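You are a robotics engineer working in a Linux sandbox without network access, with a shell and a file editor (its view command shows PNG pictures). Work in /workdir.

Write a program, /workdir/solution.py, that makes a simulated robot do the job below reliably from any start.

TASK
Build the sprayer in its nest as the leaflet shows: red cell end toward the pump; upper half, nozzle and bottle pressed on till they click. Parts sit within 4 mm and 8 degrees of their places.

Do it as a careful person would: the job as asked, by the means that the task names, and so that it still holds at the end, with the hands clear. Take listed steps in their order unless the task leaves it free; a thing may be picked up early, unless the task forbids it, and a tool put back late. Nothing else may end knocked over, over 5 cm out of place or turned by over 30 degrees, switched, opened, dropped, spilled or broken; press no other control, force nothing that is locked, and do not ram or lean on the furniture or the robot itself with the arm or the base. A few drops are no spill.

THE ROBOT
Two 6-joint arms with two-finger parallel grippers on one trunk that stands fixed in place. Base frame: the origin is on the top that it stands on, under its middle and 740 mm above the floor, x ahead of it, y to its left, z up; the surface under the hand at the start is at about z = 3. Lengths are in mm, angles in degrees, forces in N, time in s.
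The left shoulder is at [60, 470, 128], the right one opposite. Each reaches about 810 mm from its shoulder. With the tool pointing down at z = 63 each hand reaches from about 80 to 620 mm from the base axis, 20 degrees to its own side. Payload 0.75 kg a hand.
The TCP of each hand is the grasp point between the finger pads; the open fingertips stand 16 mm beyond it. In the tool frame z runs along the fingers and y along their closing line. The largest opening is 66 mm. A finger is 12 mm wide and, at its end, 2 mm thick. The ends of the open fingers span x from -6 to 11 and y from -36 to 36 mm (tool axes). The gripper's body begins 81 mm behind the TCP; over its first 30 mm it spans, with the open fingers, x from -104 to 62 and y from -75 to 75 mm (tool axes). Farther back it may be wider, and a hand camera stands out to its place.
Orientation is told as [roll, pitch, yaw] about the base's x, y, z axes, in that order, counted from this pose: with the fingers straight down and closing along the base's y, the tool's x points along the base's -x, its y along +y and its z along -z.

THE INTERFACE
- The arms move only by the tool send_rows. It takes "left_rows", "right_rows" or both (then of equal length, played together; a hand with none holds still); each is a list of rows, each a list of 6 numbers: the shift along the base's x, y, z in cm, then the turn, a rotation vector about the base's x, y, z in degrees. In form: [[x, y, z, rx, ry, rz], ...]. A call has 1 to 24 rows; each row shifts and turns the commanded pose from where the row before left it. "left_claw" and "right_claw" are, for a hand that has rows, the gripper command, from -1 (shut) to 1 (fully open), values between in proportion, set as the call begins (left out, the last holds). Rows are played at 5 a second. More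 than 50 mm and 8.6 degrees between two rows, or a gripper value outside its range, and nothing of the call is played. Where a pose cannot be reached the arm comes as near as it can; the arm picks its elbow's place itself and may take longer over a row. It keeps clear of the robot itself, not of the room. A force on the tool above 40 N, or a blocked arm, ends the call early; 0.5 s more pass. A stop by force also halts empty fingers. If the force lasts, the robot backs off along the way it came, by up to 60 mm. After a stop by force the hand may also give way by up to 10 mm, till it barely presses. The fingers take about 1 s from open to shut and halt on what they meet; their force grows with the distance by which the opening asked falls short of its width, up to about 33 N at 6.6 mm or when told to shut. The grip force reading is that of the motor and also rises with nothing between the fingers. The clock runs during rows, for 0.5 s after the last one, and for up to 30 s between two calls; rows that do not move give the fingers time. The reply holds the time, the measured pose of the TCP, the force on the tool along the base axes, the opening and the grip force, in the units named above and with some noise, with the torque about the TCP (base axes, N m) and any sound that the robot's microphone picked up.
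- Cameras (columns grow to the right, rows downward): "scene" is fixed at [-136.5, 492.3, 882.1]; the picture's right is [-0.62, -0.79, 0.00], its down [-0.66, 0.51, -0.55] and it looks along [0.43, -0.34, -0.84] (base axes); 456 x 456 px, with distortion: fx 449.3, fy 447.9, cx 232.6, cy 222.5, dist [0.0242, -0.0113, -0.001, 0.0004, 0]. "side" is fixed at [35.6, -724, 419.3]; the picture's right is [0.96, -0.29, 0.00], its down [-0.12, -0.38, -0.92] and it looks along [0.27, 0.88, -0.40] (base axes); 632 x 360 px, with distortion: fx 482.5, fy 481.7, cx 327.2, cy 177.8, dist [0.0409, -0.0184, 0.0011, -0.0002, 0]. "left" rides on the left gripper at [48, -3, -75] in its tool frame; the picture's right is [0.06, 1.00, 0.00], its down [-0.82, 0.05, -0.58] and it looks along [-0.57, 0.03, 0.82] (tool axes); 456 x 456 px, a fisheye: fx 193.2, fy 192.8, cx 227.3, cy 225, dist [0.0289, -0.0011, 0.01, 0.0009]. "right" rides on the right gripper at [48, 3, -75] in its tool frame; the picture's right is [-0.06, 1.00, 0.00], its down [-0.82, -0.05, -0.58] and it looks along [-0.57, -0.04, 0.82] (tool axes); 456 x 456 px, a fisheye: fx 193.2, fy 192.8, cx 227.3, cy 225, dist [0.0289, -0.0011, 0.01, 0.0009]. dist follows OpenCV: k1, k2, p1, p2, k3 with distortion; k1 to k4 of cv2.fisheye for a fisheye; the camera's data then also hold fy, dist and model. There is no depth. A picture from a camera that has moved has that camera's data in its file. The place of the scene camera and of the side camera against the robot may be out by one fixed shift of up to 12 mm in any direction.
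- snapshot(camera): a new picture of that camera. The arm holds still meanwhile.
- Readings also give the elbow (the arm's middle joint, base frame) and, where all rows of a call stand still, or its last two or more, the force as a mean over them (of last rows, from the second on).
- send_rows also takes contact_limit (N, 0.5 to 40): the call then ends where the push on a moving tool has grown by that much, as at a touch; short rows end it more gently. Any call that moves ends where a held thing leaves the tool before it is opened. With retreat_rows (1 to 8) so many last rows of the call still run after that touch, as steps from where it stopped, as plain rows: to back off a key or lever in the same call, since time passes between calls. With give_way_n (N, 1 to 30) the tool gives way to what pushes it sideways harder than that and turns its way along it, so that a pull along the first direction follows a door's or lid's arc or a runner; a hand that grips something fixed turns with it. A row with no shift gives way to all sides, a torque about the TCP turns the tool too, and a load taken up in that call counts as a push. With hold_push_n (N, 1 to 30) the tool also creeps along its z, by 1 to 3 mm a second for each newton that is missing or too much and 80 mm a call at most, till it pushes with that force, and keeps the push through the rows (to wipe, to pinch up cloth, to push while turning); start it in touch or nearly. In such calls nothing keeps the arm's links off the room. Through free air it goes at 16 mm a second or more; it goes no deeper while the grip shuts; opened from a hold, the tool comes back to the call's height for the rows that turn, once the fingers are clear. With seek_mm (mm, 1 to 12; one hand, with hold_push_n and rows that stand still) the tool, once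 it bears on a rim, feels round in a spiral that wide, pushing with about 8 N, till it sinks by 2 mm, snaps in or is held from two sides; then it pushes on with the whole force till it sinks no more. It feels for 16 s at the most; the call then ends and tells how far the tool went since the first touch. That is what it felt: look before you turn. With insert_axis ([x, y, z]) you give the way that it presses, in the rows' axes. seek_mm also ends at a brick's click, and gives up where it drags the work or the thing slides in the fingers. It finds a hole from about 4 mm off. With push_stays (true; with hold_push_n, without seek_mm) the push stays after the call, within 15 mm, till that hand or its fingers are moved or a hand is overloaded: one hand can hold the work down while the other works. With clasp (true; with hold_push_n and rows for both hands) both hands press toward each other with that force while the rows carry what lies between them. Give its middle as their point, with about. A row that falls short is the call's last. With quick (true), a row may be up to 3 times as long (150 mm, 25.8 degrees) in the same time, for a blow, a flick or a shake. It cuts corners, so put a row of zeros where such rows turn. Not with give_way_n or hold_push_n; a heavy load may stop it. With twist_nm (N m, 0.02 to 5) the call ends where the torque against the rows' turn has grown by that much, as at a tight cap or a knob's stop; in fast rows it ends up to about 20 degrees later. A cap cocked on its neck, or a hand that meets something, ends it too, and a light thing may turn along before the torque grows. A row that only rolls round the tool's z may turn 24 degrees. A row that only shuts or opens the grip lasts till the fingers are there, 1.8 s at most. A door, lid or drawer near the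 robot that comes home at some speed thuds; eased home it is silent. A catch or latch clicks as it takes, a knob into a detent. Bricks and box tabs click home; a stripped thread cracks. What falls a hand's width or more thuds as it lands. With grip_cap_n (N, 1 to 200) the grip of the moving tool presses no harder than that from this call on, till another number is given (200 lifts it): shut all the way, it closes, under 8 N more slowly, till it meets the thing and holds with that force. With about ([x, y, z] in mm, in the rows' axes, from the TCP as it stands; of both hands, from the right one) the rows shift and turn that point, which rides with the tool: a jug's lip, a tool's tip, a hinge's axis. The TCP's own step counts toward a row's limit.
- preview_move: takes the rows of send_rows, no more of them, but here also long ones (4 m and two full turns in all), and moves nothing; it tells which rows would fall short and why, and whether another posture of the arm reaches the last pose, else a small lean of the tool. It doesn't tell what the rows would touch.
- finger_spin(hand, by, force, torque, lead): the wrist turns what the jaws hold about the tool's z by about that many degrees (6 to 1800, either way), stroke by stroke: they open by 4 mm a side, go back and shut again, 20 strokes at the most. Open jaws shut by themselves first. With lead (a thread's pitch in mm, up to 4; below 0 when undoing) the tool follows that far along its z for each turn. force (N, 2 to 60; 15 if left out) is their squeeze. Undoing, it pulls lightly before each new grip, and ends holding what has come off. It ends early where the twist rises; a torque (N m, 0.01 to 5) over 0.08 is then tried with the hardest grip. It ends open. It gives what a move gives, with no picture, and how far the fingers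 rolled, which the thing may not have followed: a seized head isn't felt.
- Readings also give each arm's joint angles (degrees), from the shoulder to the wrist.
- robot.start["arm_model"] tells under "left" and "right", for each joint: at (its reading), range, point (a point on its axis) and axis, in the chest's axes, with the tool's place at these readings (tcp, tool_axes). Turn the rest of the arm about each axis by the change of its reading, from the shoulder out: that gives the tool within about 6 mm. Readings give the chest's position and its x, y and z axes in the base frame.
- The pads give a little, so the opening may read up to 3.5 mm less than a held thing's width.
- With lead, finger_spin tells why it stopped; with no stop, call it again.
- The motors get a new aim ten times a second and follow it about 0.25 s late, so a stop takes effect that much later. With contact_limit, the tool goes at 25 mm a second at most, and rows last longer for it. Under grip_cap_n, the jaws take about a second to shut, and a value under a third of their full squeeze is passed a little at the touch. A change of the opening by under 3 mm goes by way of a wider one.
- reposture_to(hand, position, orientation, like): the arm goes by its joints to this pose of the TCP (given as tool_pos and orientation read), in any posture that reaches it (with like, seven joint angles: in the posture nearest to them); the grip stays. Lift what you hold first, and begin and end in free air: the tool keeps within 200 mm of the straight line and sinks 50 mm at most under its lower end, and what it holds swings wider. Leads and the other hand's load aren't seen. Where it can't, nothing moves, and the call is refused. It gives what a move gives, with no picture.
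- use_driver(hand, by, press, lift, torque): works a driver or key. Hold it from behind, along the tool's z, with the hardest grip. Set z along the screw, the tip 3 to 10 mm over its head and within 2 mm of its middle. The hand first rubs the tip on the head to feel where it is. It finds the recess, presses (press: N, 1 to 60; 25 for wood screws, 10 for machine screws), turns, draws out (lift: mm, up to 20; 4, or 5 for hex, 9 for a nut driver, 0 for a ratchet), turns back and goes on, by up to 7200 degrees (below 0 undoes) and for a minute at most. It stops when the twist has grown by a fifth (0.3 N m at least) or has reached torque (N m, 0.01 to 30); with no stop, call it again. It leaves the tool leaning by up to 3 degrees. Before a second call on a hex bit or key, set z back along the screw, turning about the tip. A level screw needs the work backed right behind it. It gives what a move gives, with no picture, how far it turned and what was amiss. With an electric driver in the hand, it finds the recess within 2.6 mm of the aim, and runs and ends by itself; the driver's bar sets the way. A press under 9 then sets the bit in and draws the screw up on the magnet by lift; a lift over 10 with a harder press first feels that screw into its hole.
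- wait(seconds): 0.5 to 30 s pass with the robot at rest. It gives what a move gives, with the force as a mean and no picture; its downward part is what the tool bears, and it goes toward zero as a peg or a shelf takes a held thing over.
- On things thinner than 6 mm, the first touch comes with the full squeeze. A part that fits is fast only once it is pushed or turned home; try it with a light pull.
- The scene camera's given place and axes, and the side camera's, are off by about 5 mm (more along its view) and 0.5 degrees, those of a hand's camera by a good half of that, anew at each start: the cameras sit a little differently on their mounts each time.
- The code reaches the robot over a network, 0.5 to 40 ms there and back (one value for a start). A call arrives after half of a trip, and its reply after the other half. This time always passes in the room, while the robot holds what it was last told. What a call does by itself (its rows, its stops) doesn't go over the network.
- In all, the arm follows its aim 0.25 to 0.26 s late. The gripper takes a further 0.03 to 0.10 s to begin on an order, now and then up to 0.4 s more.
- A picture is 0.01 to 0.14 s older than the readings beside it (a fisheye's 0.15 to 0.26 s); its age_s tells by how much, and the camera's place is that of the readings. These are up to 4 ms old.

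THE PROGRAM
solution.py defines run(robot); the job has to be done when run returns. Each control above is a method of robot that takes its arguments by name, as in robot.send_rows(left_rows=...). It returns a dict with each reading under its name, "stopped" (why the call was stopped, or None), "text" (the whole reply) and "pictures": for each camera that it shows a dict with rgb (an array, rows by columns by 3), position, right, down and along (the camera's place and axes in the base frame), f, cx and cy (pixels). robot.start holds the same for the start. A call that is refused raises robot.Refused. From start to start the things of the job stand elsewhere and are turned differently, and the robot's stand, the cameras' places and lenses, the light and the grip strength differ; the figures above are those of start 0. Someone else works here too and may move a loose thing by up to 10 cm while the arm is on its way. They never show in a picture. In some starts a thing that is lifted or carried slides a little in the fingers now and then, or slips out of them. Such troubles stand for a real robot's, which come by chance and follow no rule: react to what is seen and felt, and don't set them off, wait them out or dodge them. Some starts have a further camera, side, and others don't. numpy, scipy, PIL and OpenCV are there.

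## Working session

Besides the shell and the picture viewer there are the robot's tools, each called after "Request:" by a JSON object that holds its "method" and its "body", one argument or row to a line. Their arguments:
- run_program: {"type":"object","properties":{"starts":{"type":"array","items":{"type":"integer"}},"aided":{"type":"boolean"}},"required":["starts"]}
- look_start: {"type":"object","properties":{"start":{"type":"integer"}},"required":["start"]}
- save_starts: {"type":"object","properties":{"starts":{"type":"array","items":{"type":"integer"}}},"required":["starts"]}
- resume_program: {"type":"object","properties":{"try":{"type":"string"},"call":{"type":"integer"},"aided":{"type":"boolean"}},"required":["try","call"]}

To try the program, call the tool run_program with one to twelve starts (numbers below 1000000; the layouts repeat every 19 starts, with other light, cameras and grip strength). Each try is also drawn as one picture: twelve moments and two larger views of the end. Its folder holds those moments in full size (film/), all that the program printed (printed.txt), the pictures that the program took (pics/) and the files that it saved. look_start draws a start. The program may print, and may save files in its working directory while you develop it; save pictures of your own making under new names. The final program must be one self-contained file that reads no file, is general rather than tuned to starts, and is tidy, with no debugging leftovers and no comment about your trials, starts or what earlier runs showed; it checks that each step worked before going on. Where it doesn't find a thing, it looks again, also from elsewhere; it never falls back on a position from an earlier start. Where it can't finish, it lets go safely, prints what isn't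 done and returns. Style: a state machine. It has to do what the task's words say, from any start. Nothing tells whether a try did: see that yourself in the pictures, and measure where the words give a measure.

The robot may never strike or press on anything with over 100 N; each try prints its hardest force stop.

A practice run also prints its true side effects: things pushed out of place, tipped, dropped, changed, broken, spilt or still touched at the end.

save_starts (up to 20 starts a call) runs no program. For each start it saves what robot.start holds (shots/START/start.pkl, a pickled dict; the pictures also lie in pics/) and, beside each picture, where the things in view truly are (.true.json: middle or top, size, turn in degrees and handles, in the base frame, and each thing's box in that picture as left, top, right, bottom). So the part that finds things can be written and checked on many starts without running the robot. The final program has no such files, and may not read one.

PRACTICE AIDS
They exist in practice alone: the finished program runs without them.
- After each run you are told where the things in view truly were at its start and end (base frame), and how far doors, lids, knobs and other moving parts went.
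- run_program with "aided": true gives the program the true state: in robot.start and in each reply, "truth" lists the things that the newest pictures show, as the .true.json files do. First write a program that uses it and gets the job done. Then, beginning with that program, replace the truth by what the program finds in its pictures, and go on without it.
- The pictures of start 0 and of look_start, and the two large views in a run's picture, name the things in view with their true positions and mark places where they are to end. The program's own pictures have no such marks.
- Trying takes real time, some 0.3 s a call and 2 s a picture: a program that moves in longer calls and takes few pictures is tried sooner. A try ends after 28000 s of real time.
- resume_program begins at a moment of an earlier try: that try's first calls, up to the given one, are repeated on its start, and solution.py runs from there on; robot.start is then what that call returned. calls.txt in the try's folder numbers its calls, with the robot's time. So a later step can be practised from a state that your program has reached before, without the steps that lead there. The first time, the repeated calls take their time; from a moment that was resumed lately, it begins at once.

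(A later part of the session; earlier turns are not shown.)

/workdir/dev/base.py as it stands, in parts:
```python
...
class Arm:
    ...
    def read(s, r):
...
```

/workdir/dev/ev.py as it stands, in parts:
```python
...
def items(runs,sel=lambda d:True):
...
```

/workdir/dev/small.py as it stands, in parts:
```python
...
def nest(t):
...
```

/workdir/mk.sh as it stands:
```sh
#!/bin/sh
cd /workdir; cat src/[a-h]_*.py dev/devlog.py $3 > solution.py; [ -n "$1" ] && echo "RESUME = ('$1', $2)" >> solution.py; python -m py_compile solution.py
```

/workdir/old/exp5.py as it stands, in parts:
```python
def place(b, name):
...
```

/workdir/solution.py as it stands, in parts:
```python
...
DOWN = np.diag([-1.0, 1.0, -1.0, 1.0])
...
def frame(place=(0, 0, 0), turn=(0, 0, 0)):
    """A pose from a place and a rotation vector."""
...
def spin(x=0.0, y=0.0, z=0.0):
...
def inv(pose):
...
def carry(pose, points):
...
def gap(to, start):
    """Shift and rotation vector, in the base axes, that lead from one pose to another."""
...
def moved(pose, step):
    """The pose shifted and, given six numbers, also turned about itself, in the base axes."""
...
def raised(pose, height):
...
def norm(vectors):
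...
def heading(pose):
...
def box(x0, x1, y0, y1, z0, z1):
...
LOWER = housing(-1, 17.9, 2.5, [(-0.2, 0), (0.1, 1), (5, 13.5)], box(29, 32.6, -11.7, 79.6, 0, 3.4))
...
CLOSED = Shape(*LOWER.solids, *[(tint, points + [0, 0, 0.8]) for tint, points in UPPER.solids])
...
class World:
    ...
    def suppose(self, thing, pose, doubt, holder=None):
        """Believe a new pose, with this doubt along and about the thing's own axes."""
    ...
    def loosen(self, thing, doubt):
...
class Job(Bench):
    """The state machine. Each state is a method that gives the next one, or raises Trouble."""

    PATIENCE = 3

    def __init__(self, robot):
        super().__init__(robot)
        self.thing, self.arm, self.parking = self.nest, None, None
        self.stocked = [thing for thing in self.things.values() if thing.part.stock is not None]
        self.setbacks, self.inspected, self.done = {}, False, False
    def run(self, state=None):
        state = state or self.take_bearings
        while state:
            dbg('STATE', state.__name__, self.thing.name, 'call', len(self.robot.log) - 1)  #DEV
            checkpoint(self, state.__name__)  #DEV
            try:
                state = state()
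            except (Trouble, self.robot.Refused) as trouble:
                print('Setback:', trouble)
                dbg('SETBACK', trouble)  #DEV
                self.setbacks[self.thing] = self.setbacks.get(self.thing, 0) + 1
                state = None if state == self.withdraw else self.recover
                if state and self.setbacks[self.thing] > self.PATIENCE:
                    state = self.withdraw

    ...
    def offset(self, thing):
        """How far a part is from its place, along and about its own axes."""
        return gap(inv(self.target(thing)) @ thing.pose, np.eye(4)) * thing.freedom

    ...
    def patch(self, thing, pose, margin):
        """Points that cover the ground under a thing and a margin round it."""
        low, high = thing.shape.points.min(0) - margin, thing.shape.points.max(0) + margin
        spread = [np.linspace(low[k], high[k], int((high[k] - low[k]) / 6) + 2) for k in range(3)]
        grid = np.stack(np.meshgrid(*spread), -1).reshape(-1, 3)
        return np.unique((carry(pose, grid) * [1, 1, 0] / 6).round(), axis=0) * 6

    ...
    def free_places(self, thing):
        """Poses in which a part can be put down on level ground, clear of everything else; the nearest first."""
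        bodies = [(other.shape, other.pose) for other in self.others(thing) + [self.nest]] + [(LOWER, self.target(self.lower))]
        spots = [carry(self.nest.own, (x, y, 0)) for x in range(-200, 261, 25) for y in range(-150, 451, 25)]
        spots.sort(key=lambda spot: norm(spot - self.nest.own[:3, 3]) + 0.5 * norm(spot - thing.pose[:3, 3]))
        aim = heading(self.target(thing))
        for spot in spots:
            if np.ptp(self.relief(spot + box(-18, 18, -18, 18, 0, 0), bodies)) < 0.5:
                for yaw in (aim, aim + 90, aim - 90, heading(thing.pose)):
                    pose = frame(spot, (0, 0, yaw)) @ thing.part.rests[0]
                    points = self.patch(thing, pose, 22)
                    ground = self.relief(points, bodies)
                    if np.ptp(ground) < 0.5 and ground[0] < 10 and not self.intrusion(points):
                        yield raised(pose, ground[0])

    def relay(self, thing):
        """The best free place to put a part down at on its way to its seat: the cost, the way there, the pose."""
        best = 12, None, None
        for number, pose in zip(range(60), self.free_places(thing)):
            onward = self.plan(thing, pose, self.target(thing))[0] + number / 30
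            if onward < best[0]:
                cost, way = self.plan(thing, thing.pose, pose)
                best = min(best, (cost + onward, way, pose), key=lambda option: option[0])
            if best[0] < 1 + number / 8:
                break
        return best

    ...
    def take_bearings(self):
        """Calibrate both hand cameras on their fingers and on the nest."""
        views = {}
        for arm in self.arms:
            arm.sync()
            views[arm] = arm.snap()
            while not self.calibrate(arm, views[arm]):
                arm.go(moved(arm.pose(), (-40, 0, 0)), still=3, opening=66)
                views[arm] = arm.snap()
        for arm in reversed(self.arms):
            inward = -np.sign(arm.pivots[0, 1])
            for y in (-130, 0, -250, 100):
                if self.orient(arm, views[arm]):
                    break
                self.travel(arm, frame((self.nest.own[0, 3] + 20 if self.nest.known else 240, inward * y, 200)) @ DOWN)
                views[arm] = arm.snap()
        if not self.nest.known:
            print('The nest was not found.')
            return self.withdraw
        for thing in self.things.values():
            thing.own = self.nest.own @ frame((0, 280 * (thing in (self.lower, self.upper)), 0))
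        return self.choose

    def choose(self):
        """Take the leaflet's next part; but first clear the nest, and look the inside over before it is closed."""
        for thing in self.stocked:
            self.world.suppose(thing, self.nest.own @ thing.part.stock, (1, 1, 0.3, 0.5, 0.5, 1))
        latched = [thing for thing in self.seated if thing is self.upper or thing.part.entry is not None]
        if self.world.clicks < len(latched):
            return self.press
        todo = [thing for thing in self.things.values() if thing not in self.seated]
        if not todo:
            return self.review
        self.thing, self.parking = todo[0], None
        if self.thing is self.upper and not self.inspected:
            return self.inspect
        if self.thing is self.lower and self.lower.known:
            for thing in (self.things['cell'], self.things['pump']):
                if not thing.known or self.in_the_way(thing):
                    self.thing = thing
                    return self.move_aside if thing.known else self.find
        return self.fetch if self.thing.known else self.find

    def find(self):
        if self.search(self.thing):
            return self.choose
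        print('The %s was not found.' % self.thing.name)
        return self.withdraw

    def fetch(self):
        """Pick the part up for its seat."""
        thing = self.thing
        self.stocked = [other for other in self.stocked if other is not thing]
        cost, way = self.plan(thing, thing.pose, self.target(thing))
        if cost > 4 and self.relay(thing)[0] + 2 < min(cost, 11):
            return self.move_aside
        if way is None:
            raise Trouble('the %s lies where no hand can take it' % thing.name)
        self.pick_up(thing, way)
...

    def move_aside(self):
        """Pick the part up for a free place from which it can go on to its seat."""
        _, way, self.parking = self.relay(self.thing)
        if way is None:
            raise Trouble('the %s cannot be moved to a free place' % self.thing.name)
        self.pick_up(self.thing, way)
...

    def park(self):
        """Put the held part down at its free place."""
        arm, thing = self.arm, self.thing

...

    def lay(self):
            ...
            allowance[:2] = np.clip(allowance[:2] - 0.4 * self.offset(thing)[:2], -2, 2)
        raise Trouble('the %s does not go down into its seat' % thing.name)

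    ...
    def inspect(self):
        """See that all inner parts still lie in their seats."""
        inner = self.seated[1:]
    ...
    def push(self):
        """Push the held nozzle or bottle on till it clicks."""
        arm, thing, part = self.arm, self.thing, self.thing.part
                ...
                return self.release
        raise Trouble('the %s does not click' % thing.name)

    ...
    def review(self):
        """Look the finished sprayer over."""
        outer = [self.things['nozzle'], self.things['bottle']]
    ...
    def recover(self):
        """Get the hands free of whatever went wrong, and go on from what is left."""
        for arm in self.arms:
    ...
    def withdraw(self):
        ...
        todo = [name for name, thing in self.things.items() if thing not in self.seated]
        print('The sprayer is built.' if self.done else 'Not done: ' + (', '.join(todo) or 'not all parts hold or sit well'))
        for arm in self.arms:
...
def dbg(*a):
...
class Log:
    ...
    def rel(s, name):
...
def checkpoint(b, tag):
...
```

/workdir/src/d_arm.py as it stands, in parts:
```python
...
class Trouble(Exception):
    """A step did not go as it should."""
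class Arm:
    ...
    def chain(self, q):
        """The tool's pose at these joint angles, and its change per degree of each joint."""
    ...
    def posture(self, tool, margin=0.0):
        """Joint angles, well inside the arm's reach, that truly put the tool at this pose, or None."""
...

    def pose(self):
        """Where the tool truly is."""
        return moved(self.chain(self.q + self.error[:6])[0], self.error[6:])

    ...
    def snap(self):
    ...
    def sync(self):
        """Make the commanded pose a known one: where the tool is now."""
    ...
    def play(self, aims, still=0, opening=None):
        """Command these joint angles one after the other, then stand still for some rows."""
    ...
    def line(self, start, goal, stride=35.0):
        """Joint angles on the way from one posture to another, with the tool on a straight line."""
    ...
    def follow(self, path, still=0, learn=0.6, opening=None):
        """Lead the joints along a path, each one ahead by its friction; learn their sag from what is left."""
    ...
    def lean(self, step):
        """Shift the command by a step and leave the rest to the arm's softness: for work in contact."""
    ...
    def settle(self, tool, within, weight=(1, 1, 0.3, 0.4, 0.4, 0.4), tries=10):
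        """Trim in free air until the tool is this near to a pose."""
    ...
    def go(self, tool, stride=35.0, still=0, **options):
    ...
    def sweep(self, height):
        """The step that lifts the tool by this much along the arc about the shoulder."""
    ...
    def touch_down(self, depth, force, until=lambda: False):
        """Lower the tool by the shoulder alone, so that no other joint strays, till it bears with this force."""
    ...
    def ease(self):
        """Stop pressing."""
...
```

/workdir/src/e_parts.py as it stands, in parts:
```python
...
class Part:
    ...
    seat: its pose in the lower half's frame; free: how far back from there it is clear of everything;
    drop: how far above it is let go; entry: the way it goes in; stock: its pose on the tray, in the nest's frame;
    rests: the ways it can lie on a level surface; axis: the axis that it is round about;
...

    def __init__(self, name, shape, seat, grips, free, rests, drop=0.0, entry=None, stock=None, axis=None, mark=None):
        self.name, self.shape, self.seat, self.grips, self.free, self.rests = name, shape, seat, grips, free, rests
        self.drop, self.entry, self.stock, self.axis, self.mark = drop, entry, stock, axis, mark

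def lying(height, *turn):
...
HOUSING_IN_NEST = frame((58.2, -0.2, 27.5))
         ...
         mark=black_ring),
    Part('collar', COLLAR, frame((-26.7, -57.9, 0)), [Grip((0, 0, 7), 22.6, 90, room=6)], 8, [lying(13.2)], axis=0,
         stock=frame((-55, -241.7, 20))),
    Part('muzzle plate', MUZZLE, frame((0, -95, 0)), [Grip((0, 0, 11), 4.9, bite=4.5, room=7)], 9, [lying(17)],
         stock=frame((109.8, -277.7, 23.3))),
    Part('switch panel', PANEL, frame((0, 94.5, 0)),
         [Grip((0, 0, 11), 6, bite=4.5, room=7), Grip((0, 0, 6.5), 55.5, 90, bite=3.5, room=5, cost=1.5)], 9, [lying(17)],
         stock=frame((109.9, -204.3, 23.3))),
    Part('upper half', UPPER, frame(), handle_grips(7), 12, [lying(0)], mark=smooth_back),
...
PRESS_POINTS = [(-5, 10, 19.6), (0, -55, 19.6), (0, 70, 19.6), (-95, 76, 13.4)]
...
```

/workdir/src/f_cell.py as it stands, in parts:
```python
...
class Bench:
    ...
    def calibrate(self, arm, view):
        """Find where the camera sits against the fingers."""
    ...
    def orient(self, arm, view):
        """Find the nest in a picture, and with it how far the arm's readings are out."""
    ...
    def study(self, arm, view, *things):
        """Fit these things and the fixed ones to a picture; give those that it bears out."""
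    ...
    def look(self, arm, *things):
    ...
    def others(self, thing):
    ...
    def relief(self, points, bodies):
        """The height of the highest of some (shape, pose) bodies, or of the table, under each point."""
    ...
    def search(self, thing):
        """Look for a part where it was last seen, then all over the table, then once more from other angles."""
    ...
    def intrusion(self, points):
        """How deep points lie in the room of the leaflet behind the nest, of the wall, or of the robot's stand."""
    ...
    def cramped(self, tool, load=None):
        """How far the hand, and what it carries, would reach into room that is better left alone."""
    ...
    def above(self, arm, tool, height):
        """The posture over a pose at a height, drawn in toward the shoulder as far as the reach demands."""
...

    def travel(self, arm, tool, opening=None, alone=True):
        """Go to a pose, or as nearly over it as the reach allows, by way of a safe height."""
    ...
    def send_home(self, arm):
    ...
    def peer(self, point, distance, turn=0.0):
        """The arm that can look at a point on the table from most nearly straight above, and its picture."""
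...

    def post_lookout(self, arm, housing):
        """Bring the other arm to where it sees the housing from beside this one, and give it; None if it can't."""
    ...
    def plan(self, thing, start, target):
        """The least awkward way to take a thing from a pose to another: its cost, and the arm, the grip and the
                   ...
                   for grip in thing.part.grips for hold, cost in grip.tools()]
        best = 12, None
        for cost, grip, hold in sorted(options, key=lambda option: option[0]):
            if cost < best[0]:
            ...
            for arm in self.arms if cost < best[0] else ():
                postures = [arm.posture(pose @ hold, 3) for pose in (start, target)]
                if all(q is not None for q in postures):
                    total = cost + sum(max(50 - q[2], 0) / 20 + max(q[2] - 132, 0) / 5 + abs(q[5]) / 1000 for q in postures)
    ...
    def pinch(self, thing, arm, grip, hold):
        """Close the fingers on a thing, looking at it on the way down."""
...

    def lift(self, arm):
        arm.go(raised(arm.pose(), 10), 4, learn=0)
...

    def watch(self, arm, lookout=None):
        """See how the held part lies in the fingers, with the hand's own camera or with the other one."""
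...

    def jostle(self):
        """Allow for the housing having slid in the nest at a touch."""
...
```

```bash
cd /workdir; cat > src/g_job.py <<'E'


# ---------------------------------------------------------------- the job

class Job(Bench):
    """The state machine. Each state is a method that gives the next one, or raises Trouble."""

    PATIENCE = 8

    def __init__(self, robot):
        super().__init__(robot)
        self.thing, self.arm, self.parking = self.nest, None, None
        self.stocked = [thing for thing in self.things.values() if thing.part.stock is not None]
        self.setbacks = dict.fromkeys(self.world.things, 0)
        self.inspected, self.nudges, self.done = False, 0, False

    def run(self, state=None):
        state = state or self.take_bearings
        while state:
            dbg('STATE', state.__name__, self.thing.name, 'call', len(self.robot.log) - 1)  #DEV
            checkpoint(self, state.__name__)  #DEV
            try:
                state = state()
            except (Trouble, self.robot.Refused) as trouble:
                print('Setback:', trouble)
                dbg('SETBACK', trouble)  #DEV
                self.setbacks[self.thing] += 1
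                onward = self.recover if self.setbacks[self.thing] <= self.PATIENCE else self.give_up
                state = {self.give_up: self.withdraw, self.withdraw: None}.get(state, onward)

    # ---- where things belong

    def target(self, thing):
        housing = self.lower.pose if self.lower in self.seated and thing is not self.lower else self.nest.pose @ HOUSING_IN_NEST
        return housing @ thing.part.seat

    def offset(self, thing):
        """How far a part is from its place, along and about its own axes."""
        return gap(inv(self.target(thing)) @ thing.pose, np.eye(4)) * thing.freedom

    def sits(self, thing, aside, proud, askew):
        """Whether the pictures put a part this near to its place."""
        off = self.offset(thing)
        dbg('   offset', thing.name, off.round(1), self.robot.rel(thing.name))  #DEV
        return norm(off[:2]) < aside and off[2] < proud and norm(off[3:]) < askew

    def latches(self):
        """The seated parts that should each have given one click."""
        return [thing for thing in self.seated if thing is self.upper or thing.part.entry is not None]

    def book(self, thing):
        """Count a part as seated."""
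        self.seated.append(thing)
        if thing is self.lower:
            thing.freedom = np.array([1, 1, 0, 0, 0, 1.0])
            self.world.suppose(thing, frame((*thing.own[:2, 3], HOUSING_IN_NEST[2, 3]), (0, 0, heading(thing.own))), np.ones(6))
        if thing is self.upper:
            self.upper.known, self.lower.shape = False, CLOSED

    def unbook(self, thing):
        """Count a part as lying loose about its seat."""
        self.seated.remove(thing)
        self.world.suppose(thing, self.target(thing), np.full(6, 2))
        if thing is self.upper:
            self.lower.shape = LOWER

    def patch(self, thing, pose, margin):
        """Points that cover the ground under a thing and a margin round it."""
        low, high = thing.shape.points.min(0) - margin, thing.shape.points.max(0) + margin
        spread = [np.linspace(low[k], high[k], int((high[k] - low[k]) / 6) + 2) for k in range(3)]
        grid = np.stack(np.meshgrid(*spread), -1).reshape(-1, 3)
        return np.unique((carry(pose, grid) * [1, 1, 0] / 6).round(), axis=0) * 6

    def in_the_way(self, thing):
        return self.relief(self.patch(thing, thing.pose, 20), [(LOWER, self.target(self.lower))]).max() > 0

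    def free_places(self, thing):
        """Poses in which a part can be put down on level ground, clear of everything else; the nearest first."""
        bodies = [(other.shape, other.pose) for other in self.others(thing) + [self.nest]] + [(LOWER, self.target(self.lower))]
        spots = [carry(self.nest.own, (x, y, 0)) for x in range(-200, 261, 25) for y in range(-150, 451, 25)]
        spots.sort(key=lambda spot: norm(spot - self.nest.own[:3, 3]) + 0.5 * norm(spot - thing.pose[:3, 3]))
        aim = heading(self.target(thing))
        for spot in spots:
            if np.ptp(self.relief(spot + box(-18, 18, -18, 18, 0, 0), bodies)) < 0.5:
                for yaw in (aim, aim + 90, aim - 90, heading(thing.pose)):
                    pose = frame(spot, (0, 0, yaw)) @ thing.part.rests[0]
                    points = self.patch(thing, pose, 22)
                    ground = self.relief(points, bodies)
                    if np.ptp(ground) < 0.5 and ground[0] < 10 and not self.intrusion(points):
                        yield raised(pose, ground[0])

    def relay(self, thing):
        """The best free place to put a part down at on its way to its seat: the cost, the way there, the pose."""
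        best = 12, None, None
        for number, pose in zip(range(60), self.free_places(thing)):
            onward = self.plan(thing, pose, self.target(thing))[0] + number / 30
            if onward < best[0]:
                cost, way = self.plan(thing, thing.pose, pose)
                best = min(best, (cost + onward, way, pose), key=lambda option: option[0])
            if best[0] < 1 + number / 8:
                break
        return best

    def place_within_reach(self, arm):
        """A free place that the arm can reach with what it holds, or None."""
        poses = (pose for _, pose in zip(range(200), self.free_places(arm.held)))
        tools = ((pose, pose @ inv(arm.held.own)) for pose in poses)
        return next((pose for pose, tool in tools if arm.posture(tool, 3) is not None and self.cramped(tool) < 20), None)

    # ---- steps that several states share

    def holding(self, height, shift=(0, 0, 0)):
        """The tool pose that has the held part at a height over its place, shifted along its own axes."""
        return raised(self.target(self.thing) @ frame(shift), height) @ inv(self.thing.own)

    def pick_up(self, way):
        self.arm = way[0]
        self.pinch(self.thing, *way)
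        self.rise(self.arm)
        self.watch(self.arm)

    def rise(self, arm):
        """Lift the hand; a nozzle or bottle that is on the sprayer is first drawn off it."""
        thing = arm.held
        if thing and thing.part.entry is not None and norm(self.offset(thing)[:3]) < thing.part.free - 4:
            way = self.target(thing)[:3, :3] @ thing.part.entry
            arm.go(moved(arm.pose(), -way * (thing.part.free + self.offset(thing)[:3] @ thing.part.entry)), 3, still=2, learn=0)
        self.hover(arm, raised(arm.pose(), 10), 4, learn=0)
        self.hover(arm, raised(arm.pose(), max(70 - arm.pose()[2, 3], 0)), 15, still=2)

    def tap(self, shift, lookout=None):
        """Line the held part up over its seat and lower it till it touches."""
        arm, thing = self.arm, self.thing
        half = thing in (self.lower, self.upper)
        weight, height = (1, 1, 0.25, *[1.3 if half else 0.2] * 3), 8 if half else 7
        arm.go(self.holding(thing.part.free, shift), 8, still=2)
        self.watch(arm, lookout)
        if half:
            arm.settle(self.holding(thing.part.free, shift), 1.5, weight)
            arm.go(moved(self.holding(0, shift), arm.sweep(height)), 5, still=2, learn=0.3)
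            self.watch(arm, lookout)
        arm.settle(moved(self.holding(0, shift), arm.sweep(height)), 0.6 if half else 0.5, weight)
        arm.touch_down(16, 5)
        self.jostle()

    def bring(self):
        """Carry the held part to just over its seat."""
        self.travel(self.arm, self.holding(self.thing.part.free + 22))
        lookout = self.post_lookout(self.arm, self.target(self.thing)) if self.thing is self.upper else None
        if lookout:
            self.world.loosen(self.thing, np.full(6, 1.5))
        self.watch(self.arm, lookout)
        self.hover(self.arm, self.holding(self.thing.part.free + 9), 12, still=2)
        return lookout

    def seating(self):
        """The state that takes the held part on."""
        part = self.thing.part
        if self.parking is not None:
            return self.park
        return self.push if part.entry is not None else self.slot if part.ledge else self.bed if part.drop else self.lay

    # ---- states

    def take_bearings(self):
        """Calibrate both hand cameras on their fingers and on the nest."""
        views = {}
        for arm in self.arms:
            arm.sync()
            for _ in range(4):
                views[arm] = arm.snap()
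                if self.calibrate(arm, views[arm]):
                    break
                arm.go(moved(arm.pose(), (-30, 0, 0)), still=3, opening=66)
            else:
                views[arm] = arm.snap()
        for arm in reversed(self.arms):
            inward = -np.sign(arm.pivots[0, 1])
            for y in (-130, 0, -250, 100):
                if self.orient(arm, views[arm]):
                    break
                self.travel(arm, frame((self.nest.own[0, 3] + 20 if self.nest.known else 240, inward * y, 200)) @ DOWN)
                views[arm] = arm.snap()
        if not self.nest.known:
            raise Trouble('the nest was not found')
        for thing in self.things.values():
            thing.own = self.nest.own @ frame((0, 280 * (thing in (self.lower, self.upper)), 0))
        return self.choose

    def choose(self):
        """Take the leaflet's next part; but first clear the nest, and look the inside over before it is closed."""
        for thing in self.stocked:
            self.world.suppose(thing, self.nest.own @ thing.part.stock, (1, 1, 0.3, 0.5, 0.5, 1))
        if self.world.clicks < len(self.latches()):
            return self.press
        todo = [thing for thing in self.things.values() if thing not in self.seated]
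        if not todo:
            return self.review
        self.thing, self.parking = todo[0], None
        if self.thing is self.upper and not self.inspected:
            return self.move_aside if self.upper.known and self.in_the_way(self.upper) else self.inspect
        if self.thing is self.lower and self.lower.known:
            for thing in (self.things['cell'], self.things['pump']):
                if not thing.known or self.in_the_way(thing):
                    self.thing = thing
                    return self.move_aside if thing.known else self.find
        return self.fetch if self.thing.known else self.find

    def find(self):
        if self.search(self.thing):
            return self.choose
        print('The %s was not found.' % self.thing.name)
        return self.give_up

    def fetch(self):
        """Pick the part up for its seat."""
        thing = self.thing
        self.stocked = [other for other in self.stocked if other is not thing]
        cost, way = self.plan(thing, thing.pose, self.target(thing))
        if cost > 5 + 4 * bool(thing.part.ledge) and self.relay(thing)[0] + 2 < min(cost, 11):
            return self.move_aside
        if way is None:
            thing.known = False
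            raise Trouble('the %s lies where no hand can take it' % thing.name)
        self.pick_up(way)
        return self.seating()

    def move_aside(self):
        """Pick the part up for a free place from which it can go on to its seat."""
        _, way, self.parking = self.relay(self.thing)
        if way is None:
            self.thing.known = False
            raise Trouble('the %s cannot be moved to a free place' % self.thing.name)
        self.pick_up(way)
        return self.park

    def park(self):
        """Put the held part down at its free place."""
        arm, thing = self.arm, self.thing

        def tool(height):
            return raised(self.parking, height) @ inv(thing.own)
        self.travel(arm, tool(30))
        self.look(arm, thing)
        arm.go(tool(8), 8, still=2)
        arm.settle(tool(7), 1.5)
        arm.touch_down(25, 3)
        self.let_go(arm)
        return self.choose

    def lay(self):
        """Lower a housing half into its place; where it does not go down, lift it, look and try again."""
        thing, shift = self.thing, np.zeros(3)
        lookout = self.bring()
        for _ in range(4):
            self.tap(shift, lookout)
            if self.world.clicks > 0:
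                return self.release
            self.watch(self.arm, lookout)
            if self.sits(thing, 5, 6.5, 4) if thing is self.lower else self.sits(thing, 1.3, 4.5, 1.6):
                return self.release
            shift[:2] = np.clip(shift[:2] - 0.4 * self.offset(thing)[:2], -2, 2)
        raise Trouble('the %s does not go down into its seat' % thing.name)

    def bed(self):
        """Lower the cell or pump as far into its bed as the fingers can go, and let it settle."""
        arm, part = self.arm, self.thing.part
        self.bring()
        arm.go(self.holding(part.free), 8, still=2)
        self.watch(arm)
        arm.settle(self.holding(part.free), 0.8)
        arm.go(self.holding(part.drop), 4, still=1, learn=0.3)
        self.let_go(arm, 2.5)
        return self.check

    def slot(self):
        """Set the collar or a plate into its groove: it is in when it stands lower than on the ledge beside that."""
        arm, thing = self.arm, self.thing
        beside, step = thing.part.ledge
        self.bring()
        self.tap(np.array(beside))
        on_ledge, shift = arm.q, np.zeros(3)

        def height(q):
            return (arm.pose(q) @ thing.own)[2, 3]
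        for _ in range(5):
            shift[2] = np.clip(height(on_ledge) - step - self.target(thing)[2, 3], -4, 4)
            self.tap(shift)
            self.watch(arm)
            proud = height(arm.q) - height(on_ledge) + step
            dbg('   felt %.2f' % proud)  #DEV
            if self.sits(thing, 3, 7, 6) and abs(proud) < 0.8:
                return self.release
            shift[:2] = np.clip(shift[:2] - 0.4 * self.offset(thing)[:2], -2, 2)
        raise Trouble('the %s does not go down into its groove' % thing.name)

    def push(self):
        """Push the held nozzle or bottle on till it clicks."""
        arm, thing, part = self.arm, self.thing, self.thing.part

        def tool(back, height=0.0):
            return self.holding(height, -part.entry * back)
        self.travel(arm, tool(part.free, 30))
        self.watch(arm)
        self.hover(arm, tool(part.free, 10), 10, still=2)
        self.watch(arm)
        arm.settle(tool(part.free, 8), 1)
        for _ in range(3):
            arm.go(tool(part.free), 4, still=2, learn=0.3)
            self.watch(arm)
            arm.settle(tool(part.free), 0.6, (1, 1, 1, 0.4, 0.4, 0.4))
            self.sits(thing, 0, 0, 0)  #DEV
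            lowest = self.world.clicks
            for back in np.linspace(part.free, 3, int(part.free / 4) + 1)[1:]:
                arm.go(tool(back), 5, still=2, learn=0.3)
                dbg('   push', self.offset(thing).round(1), arm.force.round(1))  #DEV
                lowest = min(lowest, self.world.clicks)
            way, idle = self.target(thing)[:3, :3] @ part.entry, arm.force
            for _ in range(11):
                lowest = min(lowest, self.world.clicks)
                if self.world.clicks > lowest or (idle - arm.force) @ way > 12 or self.offset(thing)[:3] @ part.entry > 8:
                    break
                arm.lean(2 * way)
                dbg('   push', self.offset(thing).round(1), arm.force.round(1))  #DEV
            self.jostle()
            if self.world.clicks > lowest:
                self.jostle(2.5)
                return self.release
        raise Trouble('the %s does not click' % thing.name)

    def release(self):
        """Let go of a part that is in its place."""
        self.let_go(self.arm)
        return self.check

    def check(self):
        """See that the part that was let go lies in its seat. A click is proof enough."""
        thing = self.thing
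        self.jostle()
        self.world.suppose(thing, self.target(thing), np.full(6, 2.5 if thing is self.lower else 1.5))
        if thing is self.upper or thing.part.entry is not None:
            self.book(thing)
            self.look(self.arm)
            return self.choose
        limits = (5, 4, 2.6) if thing is self.lower else (3.5, 3, 7)
        seen = thing is not self.lower and thing in self.look(self.arm, thing) and self.sits(thing, *limits)
        for turn in (0, 40):
            if seen:
                break
            seen = thing in self.survey(carry(thing.pose, thing.shape.points.mean(0)), turn, thing) and self.sits(thing, *limits)
        if not seen:
            thing.known = False
            raise Trouble('the %s does not lie in its seat' % thing.name)
        self.book(thing)
        return self.choose

    def inspect(self):
        """See that all inner parts still lie in their seats."""
        doubted = [thing for thing in self.seated if thing is not self.lower]
        for turn, y in ((0, 10), (40, -50), (-40, 60)):
            for thing in doubted:
                self.world.suppose(thing, self.target(thing), np.full(6, 1.5))
            seen = self.survey(carry(self.lower.pose, (-35, y, 0)), turn, *doubted)
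            doubted = [thing for thing in doubted if not (thing in seen and self.sits(thing, 4, 3.5, 8))]
            if not doubted:
                self.inspected = True
                return self.choose
        for self.thing in doubted:
            self.unbook(self.thing)
            self.thing.known = False
        raise Trouble('the %s has left its seat' % self.thing.name)

    def press(self):
        """Press the upper half down with shut fingertips till it clicks; if it won't, the last latch is done over."""
        self.thing, before = self.upper, self.world.clicks
        holds = [spin(z=yaw) @ DOWN @ frame((-3, 0, -15.4)) for yaw in (0, 45, -45, 90, -90)]
        for point in PRESS_POINTS:
            spot = self.lower.pose @ frame(point)
            ways = [(arm, hold) for hold in holds for arm in sorted(self.arms, key=lambda arm: arm is not self.arm)
                    if arm.posture(spot @ hold, 5) is not None and not self.cramped(spot @ hold)]
            if not ways:
                continue
            self.arm, hold = ways[0]
            self.travel(self.arm, raised(spot @ hold, 25), opening=0)
            self.arm.play([], 4)
            self.jostle()
            self.look(self.arm)
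            tool = self.lower.pose @ frame(point) @ hold
            self.arm.go(moved(tool, self.arm.sweep(9)), 8, still=2)
            self.arm.settle(moved(tool, self.arm.sweep(8)), 1.5)
            self.arm.touch_down(16, 14, lambda: self.world.clicks > before)
            self.hover(self.arm, raised(tool, 25), 8, learn=0)
            if self.world.clicks > before:
                return self.choose
        self.thing = self.latches()[-1]
        self.unbook(self.thing)
        self.inspected = self.thing is not self.upper or self.setbacks[self.upper] % 3 < 2
        raise Trouble('the %s has not clicked' % self.thing.name)

    def review(self):
        """Look the finished sprayer over."""
        outer = [self.things['nozzle'], self.things['bottle']]
        doubted = list(outer)
        for turn in (0, 40, -40):
            self.jostle(1.5)
            for thing in outer:
                self.world.suppose(thing, self.target(thing), np.full(6, 1.5))
            seen = self.survey(carry(self.lower.pose, (-40, -30, 0)), turn, *outer)
            doubted = [thing for thing in doubted if not (thing in seen and self.sits(thing, 4, 4, 8))]
            if not doubted:
                self.done = self.sits(self.lower, 4, 1, 2.5)
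                return self.withdraw if self.sits(self.lower, 1.5, 1, 2.5) or self.nudges > 1 else self.centre
        print('The %s has clicked, but is not seen in its place.' % doubted[0].name)
        return self.withdraw

    def centre(self):
        """Bring the sprayer to the middle of the nest's play, by closing the fingers where its handle belongs."""
        self.thing, self.nudges = self.lower, self.nudges + 1
        way = self.plan(self.upper, self.target(self.lower), self.target(self.lower))[1]
        if way is None:
            return self.withdraw
        arm, grip, hold = way

        def over(height):
            return raised(self.target(self.lower), height) @ hold
        self.travel(arm, over(40), opening=grip.width + 2 * grip.room)
        self.look(arm)
        arm.go(over(14), 10, still=2)
        self.look(arm)
        arm.go(over(0), 5, still=2, learn=0.3)
        arm.settle(over(0), 0.6, (1, 1, 0.6, 0.6, 0.6, 1.2))
        arm.play([], 8, opening=grip.width - 5)
        self.let_go(arm)
        return self.choose

    def recover(self):
        """Get the hands free of whatever went wrong, and go on from what is left."""
        for arm in self.arms:
            arm.play([], 3)
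            if arm.held and arm.opening < arm.grip.width - 4.2:
                self.world.suppose(arm.held, arm.held.pose, np.ones(6))
                arm.held.known, arm.held = False, None
            if arm.held and self.world.clicks > len(self.latches()):
                return self.release
            if arm.pose()[2, 3] < 65:
                self.rise(arm)
        if not self.nest.known:
            return self.take_bearings
        if not (self.arm and self.arm.held):
            return self.choose
        if self.setbacks[self.thing] % 3 == 0 and not self.thing.part.ledge and self.parking is None:
            self.parking = self.place_within_reach(self.arm)
            if self.thing is self.lower:
                self.things['cell'].known = self.things['pump'].known = False
        return self.seating()

    def give_up(self):
        """Put down what is held."""
        for arm in self.arms:
            if arm.held and self.world.clicks <= len(self.latches()):
                self.rise(arm)
                self.arm, self.thing, self.parking = arm, arm.held, self.place_within_reach(arm)
                if self.parking is not None:
                    self.park()
        return self.withdraw

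    def withdraw(self):
        """Say what is not done, let go and take both hands away."""
        todo = [name for name, thing in self.things.items() if thing not in self.seated]
        print('The sprayer is built.' if self.done else 'Not done: ' + (', '.join(todo) or 'not all parts hold or sit well'))
        for arm in self.arms:
            if arm.held:
                arm.touch_down(120, 3)
                self.let_go(arm)
        for arm in self.arms:
            self.send_home(arm)
        return None
E
python - <<'E'
def sub(f,a,b,n=1):
    s=open(f).read(); assert s.count(a)>=1,(f,a); open(f,'w').write(s.replace(a,b) if n==0 else s.replace(a,b,n))
F='/workdir/src/f_cell.py'; D='/workdir/src/d_arm.py'; P='/workdir/src/e_parts.py'
sub(D,'''    def pose(self):
        """Where the tool truly is."""
        return moved(self.chain(self.q + self.error[:6])[0], self.error[6:])''','''    def pose(self, q=None):
        """Where the tool truly is, now or at other readings."""
        return moved(self.chain((self.q if q is None else q) + self.error[:6])[0], self.error[6:])''')
sub(P,"drop: how far above it is let go; entry: the way it goes in; stock: its pose on the tray, in the nest's frame;",
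"drop: how far above it is let go; entry: the way it is pushed on; stock: its pose on the tray, in the nest's frame;\n    ledge: a shift from its seat to beside its groove, and how much higher it stands there;")
sub(P,"rests, drop=0.0, entry=None, stock=None, axis=None, mark=None):","rests, drop=0.0, entry=None, stock=None, ledge=None, axis=None,\n                 mark=None):")
sub(P,"self.drop, self.entry, self.stock, self.axis, self.mark = drop, entry, stock, axis, mark","self.drop, self.entry, self.stock, self.ledge, self.axis, self.mark = drop, entry, stock, ledge, axis, mark")
sub(P,"8, [lying(13.2)], axis=0,\n         stock=frame((-55, -241.7, 20)))","10, [lying(13.2)], axis=0,\n         stock=frame((-55, -241.7, 20)), ledge=((4.5, 0, 0), 2.6))")
sub(P,"room=7)], 9, [lying(17)],\n         stock=frame((109.8, -277.7, 23.3)))","room=7)], 10, [lying(17)],\n         stock=frame((109.8, -277.7, 23.3)), ledge=((0, 4.5, 0), 1.85))")
sub(P,"cost=1.5)], 9, [lying(17)],\n         stock=frame((109.9, -204.3, 23.3)))","cost=1.5)], 10, [lying(17)],\n         stock=frame((109.9, -204.3, 23.3)), ledge=((0, -6, 0), 2.25))")
s=open(F).read()
a=s.index("    def lift(self, arm):"); b=s.index("    def watch(")
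s=s[:a]+s[b:]
a=s.index("    def jostle(self):")
s=s[:a]+'''    def jostle(self, slide=1.0):
        """Allow for the housing having slid in the nest at a touch."""
        self.world.loosen(self.lower, (slide, slide, 0.1, 0.1, 0.1, 0.5))

    def let_go(self, arm, room=4.0):
        """Stop pressing, open the fingers a little and draw the hand back."""
        if arm.held and not arm.held.part.drop:
            arm.ease()
        if arm.held:
            self.world.suppose(arm.held, arm.held.pose, (1.5, 1.5, 2, 2, 2, 2))
        arm.held = None
        arm.play([], 7, opening=arm.opening + 1 + 2 * room)
        self.hover(arm, arm.pose() @ frame((0, 0, -12)), 5, learn=0)
        self.hover(arm, arm.pose() @ frame((0, 0, -25)), 15, still=4, opening=66)
'''
open(F,'w').write(s)
sub(F,'''    def travel(self,''','''    def hover(self, arm, tool, stride, **options):
        """Go straight to a pose in free air, or as near to it as the reach allows."""
        goal = self.above(arm, tool, 0)
        arm.follow(arm.line(arm.q, arm.q if goal is None else goal, stride), **options)

    def travel(self,''')
sub(F,'''    def post_lookout(''','''    def survey(self, point, turn, *things):
        """Look at some things round a point from well above; give those that the picture bears out."""
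        arm, view = self.peer(point, 190, turn)
        return self.study(arm, view, *things) if arm else []

    def post_lookout(''')
sub(F,'''                postures = [arm.posture(pose @ hold, 3) for pose in (start, target)]
                if all(q is not None for q in postures):''','''                postures = [arm.posture(pose @ hold, 3) for pose in (start, target)]
                if all(q is not None for q in postures) and all(arm.posture(pose @ hold, 1) is not None for pose in approaches):''')
sub(F,'''        best = 12, None
        for cost, grip, hold in''','''        back = np.zeros(3) if thing.part.entry is None else -thing.part.entry * thing.part.free
        best, approaches = (12, None), (raised(start, 20), raised(target @ frame(back), thing.part.free))
        for cost, grip, hold in''')
E
./mk.sh; python -m pyflakes solution.py 2>/dev/null | head
```

```text
(no output)
```

Request:
{"method": "run_program", "body": {
  "starts": [19,21,22,24,26,27,28,29],
  "aided": true
}}

```text
start 19: the program ran to its end; ended at 458 s after 390 calls; force stops 0; side effects: none; picture: runs/040_start19/film.png
truly, at the start (base frame, mm): lower housing half middle [160.0, 267.0, 8.0], turned -68.0 degrees; sprayer pump middle [370.0, -110.0, 12.0], turned -8.0 degrees; purple battery cell middle [309.0, 49.0, 15.0], turned -113.0 degrees; flanged bottle collar middle [230.0, -211.0, 20.0], turned -90.0 degrees; black-keyed switch panel middle [395.0, -174.0, 23.0], turned 0.0 degrees; muzzle plate middle [395.0, -251.0, 23.0], turned 0.0 degrees; upper housing half middle [445.0, 387.0, 10.0], turned -85.0 degrees; spray nozzle middle [334.0, -277.0, 15.0], turned 0.0 degrees; sprayer bottle middle [239.0, -272.0, 24.0], turned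 -90.0 degrees; sprayer leaflet middle [552.0, -105.0, 133.0], turned -88.0 degrees
truly, at the end (base frame, mm): lower housing half middle [284.0, 30.0, 18.0], turned -89.0 degrees; sprayer pump middle [343.0, 28.0, 28.0], turned -90.0 degrees; purple battery cell middle [245.0, 109.0, 23.0], turned -90.0 degrees; flanged bottle collar middle [317.0, -28.0, 28.0], turned -89.0 degrees; black-keyed switch panel middle [232.0, -20.0, 12.0], turned 0.0 degrees; muzzle plate middle [344.0, -69.0, 28.0], turned 1.0 degrees; upper housing half middle [445.0, 387.0, 10.0], turned -85.0 degrees; spray nozzle middle [334.0, -277.0, 15.0], turned 0.0 degrees; sprayer bottle middle [239.0, -272.0, 24.0], turned -90.0 degrees; sprayer leaflet middle [552.0, -105.0, 133.0], turned -88.0 degrees
Setback: the switch panel does not go down into its groove
Setback: the switch panel does not lie in the fingers as it should
Setback: the switch panel does not lie in the fingers as it should
Setback: the switch panel does not lie in the fingers as it should
Setback: the switch panel does not lie in the fingers as it should
Setback: the switch panel does not lie in the fingers as it should
Setback: the switch panel does not lie in the fingers as it should
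Setback: the switch panel does not lie in the fingers as it should
Setback: the switch panel does not lie in the fingers as it should
Not done: switch panel, upper half, nozzle, bottle

start 21: the program ran to its end; ended at 574 s after 438 calls; force stops 0; side effects: none; picture: runs/040_start21/film.png
truly, at the start (base frame, mm): lower housing half middle [178.0, 266.0, 8.0], turned -66.0 degrees; sprayer pump middle [124.0, -123.0, 12.0], turned 116.0 degrees; purple battery cell middle [299.0, 99.0, 15.0], turned 109.0 degrees; flanged bottle collar middle [230.0, -261.0, 20.0], turned -90.0 degrees; black-keyed switch panel middle [395.0, -224.0, 23.0], turned 0.0 degrees; muzzle plate middle [395.0, -301.0, 23.0], turned 0.0 degrees; upper housing half middle [491.0, 354.0, 10.0], turned 136.0 degrees; spray nozzle middle [334.0, -327.0, 15.0], turned 0.0 degrees; sprayer bottle middle [239.0, -322.0, 24.0], turned -90.0 degrees; sprayer leaflet middle [574.0, -178.0, 133.0], turned -92.0 degrees
truly, at the end (base frame, mm): lower housing half middle [285.0, -20.0, 18.0], turned -90.0 degrees; sprayer pump middle [345.0, -20.0, 28.0], turned -90.0 degrees; purple battery cell middle [245.0, 61.0, 23.0], turned -91.0 degrees; flanged bottle collar middle [318.0, -77.0, 28.0], turned -90.0 degrees; black-keyed switch panel middle [344.0, 74.0, 28.0], turned 0.0 degrees; muzzle plate middle [345.0, -119.0, 28.0], turned 0.0 degrees; upper housing half middle [285.0, -20.0, 38.0], turned -90.0 degrees; spray nozzle middle [345.0, -128.0, 27.0], turned -1.0 degrees; sprayer bottle middle [272.0, -78.0, 27.0], turned -90.0 degrees; sprayer leaflet middle [574.0, -178.0, 133.0], turned -92.0 degrees
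truly, parts that move: door lever turns from 0 (shut) to 40 (open) degrees: -0 at the start, -0 to -0 on the way, -0 at the end
The sprayer is built.

start 22: the program ran to its end; ended at 1823 s after 1483 calls; force stops 0; side effects: none; picture: runs/040_start22/film.png
truly, at the start (base frame, mm): lower housing half middle [207.0, 248.0, 8.0], turned -96.0 degrees; sprayer pump middle [154.0, -172.0, 18.0], turned 110.0 degrees; purple battery cell middle [276.0, -406.0, 7.0], turned -86.0 degrees; flanged bottle collar middle [130.0, -261.0, 20.0], turned -90.0 degrees; black-keyed switch panel middle [295.0, -224.0, 23.0], turned 0.0 degrees; muzzle plate middle [295.0, -301.0, 23.0], turned 0.0 degrees; upper housing half middle [448.0, 301.0, 10.0], turned 175.0 degrees; spray nozzle middle [234.0, -327.0, 15.0], turned 0.0 degrees; sprayer bottle middle [139.0, -322.0, 24.0], turned -90.0 degrees; sprayer leaflet middle [468.0, -129.0, 133.0], turned -93.0 degrees
truly, at the end (base frame, mm): lower housing half middle [202.0, -17.0, 27.0], turned -77.0 degrees; sprayer pump middle [260.0, -5.0, 37.0], turned -77.0 degrees; flanged bottle collar middle [247.0, -66.0, 42.0], turned -78.0 degrees; black-keyed switch panel middle [240.0, 110.0, 7.0], turned 8.0 degrees; muzzle plate middle [282.0, -99.0, 46.0], turned 13.0 degrees; upper housing half middle [201.0, -16.0, 47.0], turned -77.0 degrees; spray nozzle middle [283.0, -109.0, 47.0], turned 10.0 degrees; sprayer bottle middle [9.0, -144.0, 18.0], turned 2.0 degrees; sprayer leaflet middle [468.0, -129.0, 133.0], turned -93.0 degrees
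truly, parts that move: door lever turns from 0 (shut) to 40 (open) degrees: -0 at the start, -0 to -0 on the way, -0 at the end
Setback: the cell does not lie in its seat
Setback: the switch panel does not go down into its groove
Setback: the upper half does not go down into its seat
Setback: the upper half does not go down into its seat
Setback: the upper half does not go down into its seat
Setback: the upper half does not go down into its seat
Setback: the bottle does not click
Setback: the bottle does not click
Setback: the bottle does not click
Setback: the bottle does not click
Setback: the bottle does not click
Setback: the bottle does not click
Setback: the bottle does not click
Setback: the bottle does not click
Setback: the bottle does not click
Not done: bottle

start 24: the program ran to its end; ended at 745 s after 570 calls; force stops 0; side effects: none; picture: runs/040_start24/film.png
truly, at the start (base frame, mm): lower housing half middle [367.0, 294.0, 8.0], turned -101.0 degrees; sprayer pump middle [370.0, -22.0, 20.0], turned 140.0 degrees; purple battery cell middle [227.0, -378.0, 7.0], turned 74.0 degrees; flanged bottle collar middle [280.0, -211.0, 20.0], turned -90.0 degrees; black-keyed switch panel middle [445.0, -175.0, 23.0], turned 0.0 degrees; muzzle plate middle [445.0, -251.0, 23.0], turned 0.0 degrees; upper housing half middle [644.0, 303.0, 10.0], turned 29.0 degrees; spray nozzle middle [384.0, -277.0, 15.0], turned 0.0 degrees; sprayer bottle middle [289.0, -272.0, 24.0], turned -90.0 degrees; sprayer leaflet middle [634.0, -70.0, 133.0], turned -90.0 degrees
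truly, at the end (base frame, mm): lower housing half middle [334.0, 30.0, 18.0], turned -89.0 degrees; sprayer pump middle [393.0, 27.0, 28.0], turned -89.0 degrees; purple battery cell middle [294.0, 109.0, 23.0], turned -91.0 degrees; flanged bottle collar middle [367.0, -28.0, 28.0], turned -90.0 degrees; black-keyed switch panel middle [391.0, 124.0, 28.0], turned 1.0 degrees; muzzle plate middle [395.0, -69.0, 28.0], turned 1.0 degrees; upper housing half middle [334.0, 29.0, 38.0], turned -89.0 degrees; spray nozzle middle [395.0, -79.0, 28.0], turned 0.0 degrees; sprayer bottle middle [321.0, -28.0, 27.0], turned -90.0 degrees
Setback: the upper half does not go down into its seat
The sprayer is built.

start 26: the program ran to its end; ended at 565 s after 421 calls; force stops 0; side effects: none; picture: runs/040_start26/film.png
truly, at the start (base frame, mm): lower housing half middle [104.0, 238.0, 8.0], turned -85.0 degrees; sprayer pump middle [311.0, 57.0, 12.0], turned 91.0 degrees; purple battery cell middle [255.0, 95.0, 15.0], turned 41.0 degrees; flanged bottle collar middle [130.0, -261.0, 20.0], turned -90.0 degrees; black-keyed switch panel middle [295.0, -224.0, 23.0], turned 0.0 degrees; muzzle plate middle [295.0, -301.0, 23.0], turned 0.0 degrees; upper housing half middle [420.0, 294.0, 10.0], turned -71.0 degrees; spray nozzle middle [234.0, -327.0, 15.0], turned 0.0 degrees; sprayer bottle middle [139.0, -322.0, 24.0], turned -90.0 degrees; sprayer leaflet middle [455.0, -165.0, 133.0], turned -90.0 degrees
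truly, at the end (base frame, mm): lower housing half middle [184.0, -20.0, 18.0], turned -89.0 degrees; sprayer pump middle [243.0, -21.0, 28.0], turned -89.0 degrees; purple battery cell middle [144.0, 61.0, 23.0], turned -90.0 degrees; flanged bottle collar middle [217.0, -77.0, 28.0], turned -90.0 degrees; black-keyed switch panel middle [242.0, 75.0, 28.0], turned 1.0 degrees; muzzle plate middle [245.0, -118.0, 28.0], turned 1.0 degrees; upper housing half middle [184.0, -20.0, 38.0], turned -89.0 degrees; spray nozzle middle [245.0, -128.0, 28.0], turned 0.0 degrees; sprayer bottle middle [171.0, -77.0, 27.0], turned -90.0 degrees; sprayer leaflet middle [455.0, -165.0, 133.0], turned -90.0 degrees
Setback: the cell is not where it was
The sprayer is built.

start 27: the program ran to its end; ended at 631 s after 499 calls; force stops 0; side effects: none; picture: runs/040_start27/film.png
truly, at the start (base frame, mm): lower housing half middle [203.0, 250.0, 8.0], turned -105.0 degrees; sprayer pump middle [243.0, -83.0, 20.0], turned -33.0 degrees; purple battery cell middle [214.0, 17.0, 15.0], turned 146.0 degrees; flanged bottle collar middle [230.0, -261.0, 20.0], turned -90.0 degrees; black-keyed switch panel middle [395.0, -224.0, 23.0], turned 0.0 degrees; muzzle plate middle [395.0, -301.0, 23.0], turned 0.0 degrees; upper housing half middle [497.0, 308.0, 10.0], turned 134.0 degrees; spray nozzle middle [334.0, -327.0, 15.0], turned 0.0 degrees; sprayer bottle middle [239.0, -322.0, 24.0], turned -90.0 degrees; sprayer leaflet middle [569.0, -91.0, 133.0], turned -87.0 degrees
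truly, at the end (base frame, mm): lower housing half middle [283.0, -19.0, 18.0], turned -89.0 degrees; sprayer pump middle [343.0, -20.0, 28.0], turned -89.0 degrees; flanged bottle collar middle [317.0, -77.0, 28.0], turned -89.0 degrees; black-keyed switch panel middle [342.0, 75.0, 28.0], turned 1.0 degrees; muzzle plate middle [345.0, -117.0, 28.0], turned 1.0 degrees; upper housing half middle [284.0, -20.0, 38.0], turned -89.0 degrees; spray nozzle middle [345.0, -126.0, 28.0], turned 1.0 degrees; sprayer bottle middle [272.0, -78.0, 27.0], turned -89.0 degrees; sprayer leaflet middle [569.0, -91.0, 133.0], turned -87.0 degrees
The sprayer is built.

start 28: the program ran to its end; ended at 283 s after 161 calls; force stops 0; side effects: none; picture: runs/040_start28/film.png
truly, at the start (base frame, mm): lower housing half middle [21.0, 251.0, 8.0], turned -69.0 degrees; sprayer pump middle [149.0, -106.0, 15.0], turned 28.0 degrees; purple battery cell middle [120.0, 7.0, 15.0], turned 76.0 degrees; flanged bottle collar middle [80.0, -211.0, 20.0], turned -90.0 degrees; black-keyed switch panel middle [245.0, -175.0, 23.0], turned 0.0 degrees; muzzle plate middle [245.0, -251.0, 23.0], turned 0.0 degrees; upper housing half middle [351.0, 405.0, 10.0], turned -139.0 degrees; spray nozzle middle [184.0, -277.0, 15.0], turned 0.0 degrees; sprayer bottle middle [89.0, -272.0, 24.0], turned -90.0 degrees; sprayer leaflet middle [424.0, -98.0, 133.0], turned -90.0 degrees
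truly, at the end (base frame, mm): lower housing half middle [284.0, 311.0, 23.0], turned -179.0 degrees; sprayer pump middle [-43.0, -134.0, 12.0], turned -91.0 degrees; purple battery cell middle [208.0, 180.0, 7.0], turned -89.0 degrees; flanged bottle collar middle [80.0, -211.0, 20.0], turned -90.0 degrees; black-keyed switch panel middle [245.0, -175.0, 23.0], turned 0.0 degrees; muzzle plate middle [245.0, -251.0, 23.0], turned 0.0 degrees; upper housing half middle [351.0, 405.0, 10.0], turned -139.0 degrees; spray nozzle middle [184.0, -277.0, 15.0], turned 0.0 degrees; sprayer bottle middle [89.0, -272.0, 24.0], turned -90.0 degrees; sprayer leaflet middle [424.0, -98.0, 133.0], turned -90.0 degrees
truly, parts that move: door lever turns from 0 (shut) to 40 (open) degrees: -0 at the start, -0 to -0 on the way, -0 at the end
Setback: the lower half does not lie in the fingers as it should
Setback: the lower half does not lie in the fingers as it should
Setback: the lower half does not lie in the fingers as it should
Setback: the lower half is not where it was
Setback: the right arm was stopped: out of reach
Setback: the right arm was stopped: out of reach
Setback: the right arm was stopped: out of reach
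Setback: the right arm was stopped: out of reach
Setback: the right arm was stopped: out of reach
Not done: lower half, cell, pump, collar, muzzle plate, switch panel, upper half, nozzle, bottle
Setback: the right arm was stopped: out of reach

start 29: the program ran to its end; ended at 678 s after 493 calls; force stops 0; side effects: none; picture: runs/040_start29/film.png
truly, at the start (base frame, mm): lower housing half middle [163.0, 250.0, 8.0], turned -59.0 degrees; sprayer pump middle [345.0, -429.0, 12.0], turned 30.0 degrees; purple battery cell middle [337.0, -168.0, 12.0], turned -40.0 degrees; flanged bottle collar middle [230.0, -261.0, 20.0], turned -90.0 degrees; black-keyed switch panel middle [395.0, -224.0, 23.0], turned 0.0 degrees; muzzle plate middle [395.0, -301.0, 23.0], turned 0.0 degrees; upper housing half middle [482.0, 336.0, 10.0], turned 66.0 degrees; spray nozzle middle [334.0, -327.0, 15.0], turned 0.0 degrees; sprayer bottle middle [239.0, -322.0, 24.0], turned -90.0 degrees; sprayer leaflet middle [559.0, -212.0, 133.0], turned -84.0 degrees
truly, at the end (base frame, mm): lower housing half middle [283.0, -21.0, 18.0], turned -90.0 degrees; sprayer pump middle [342.0, -26.0, 28.0], turned -90.0 degrees; purple battery cell middle [245.0, 59.0, 23.0], turned -90.0 degrees; flanged bottle collar middle [315.0, -79.0, 28.0], turned -90.0 degrees; black-keyed switch panel middle [342.0, 72.0, 28.0], turned -1.0 degrees; muzzle plate middle [341.0, -120.0, 28.0], turned 0.0 degrees; upper housing half middle [312.0, 238.0, 10.0], turned 179.0 degrees; spray nozzle middle [334.0, -327.0, 15.0], turned 0.0 degrees; sprayer bottle middle [239.0, -322.0, 24.0], turned -90.0 degrees; sprayer leaflet middle [559.0, -212.0, 133.0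], turned -84.0 degrees
Setback: the switch panel does not go down into its groove
Setback: row 1 steps farther than a row can; nothing moved
Setback: row 1 steps farther than a row can; nothing moved
Setback: row 1 steps farther than a row can; nothing moved
Setback: row 1 steps farther than a row can; nothing moved
Setback: row 1 steps farther than a row can; nothing moved
Setback: row 1 steps farther than a row can; nothing moved
Setback: row 1 steps farther than a row can; nothing moved
Setback: row 1 steps farther than a row can; nothing moved
Setback: row 1 steps farther than a row can; nothing moved
Not done: upper half, nozzle, bottle
Setback: row 1 steps farther than a row can; nothing moved
```

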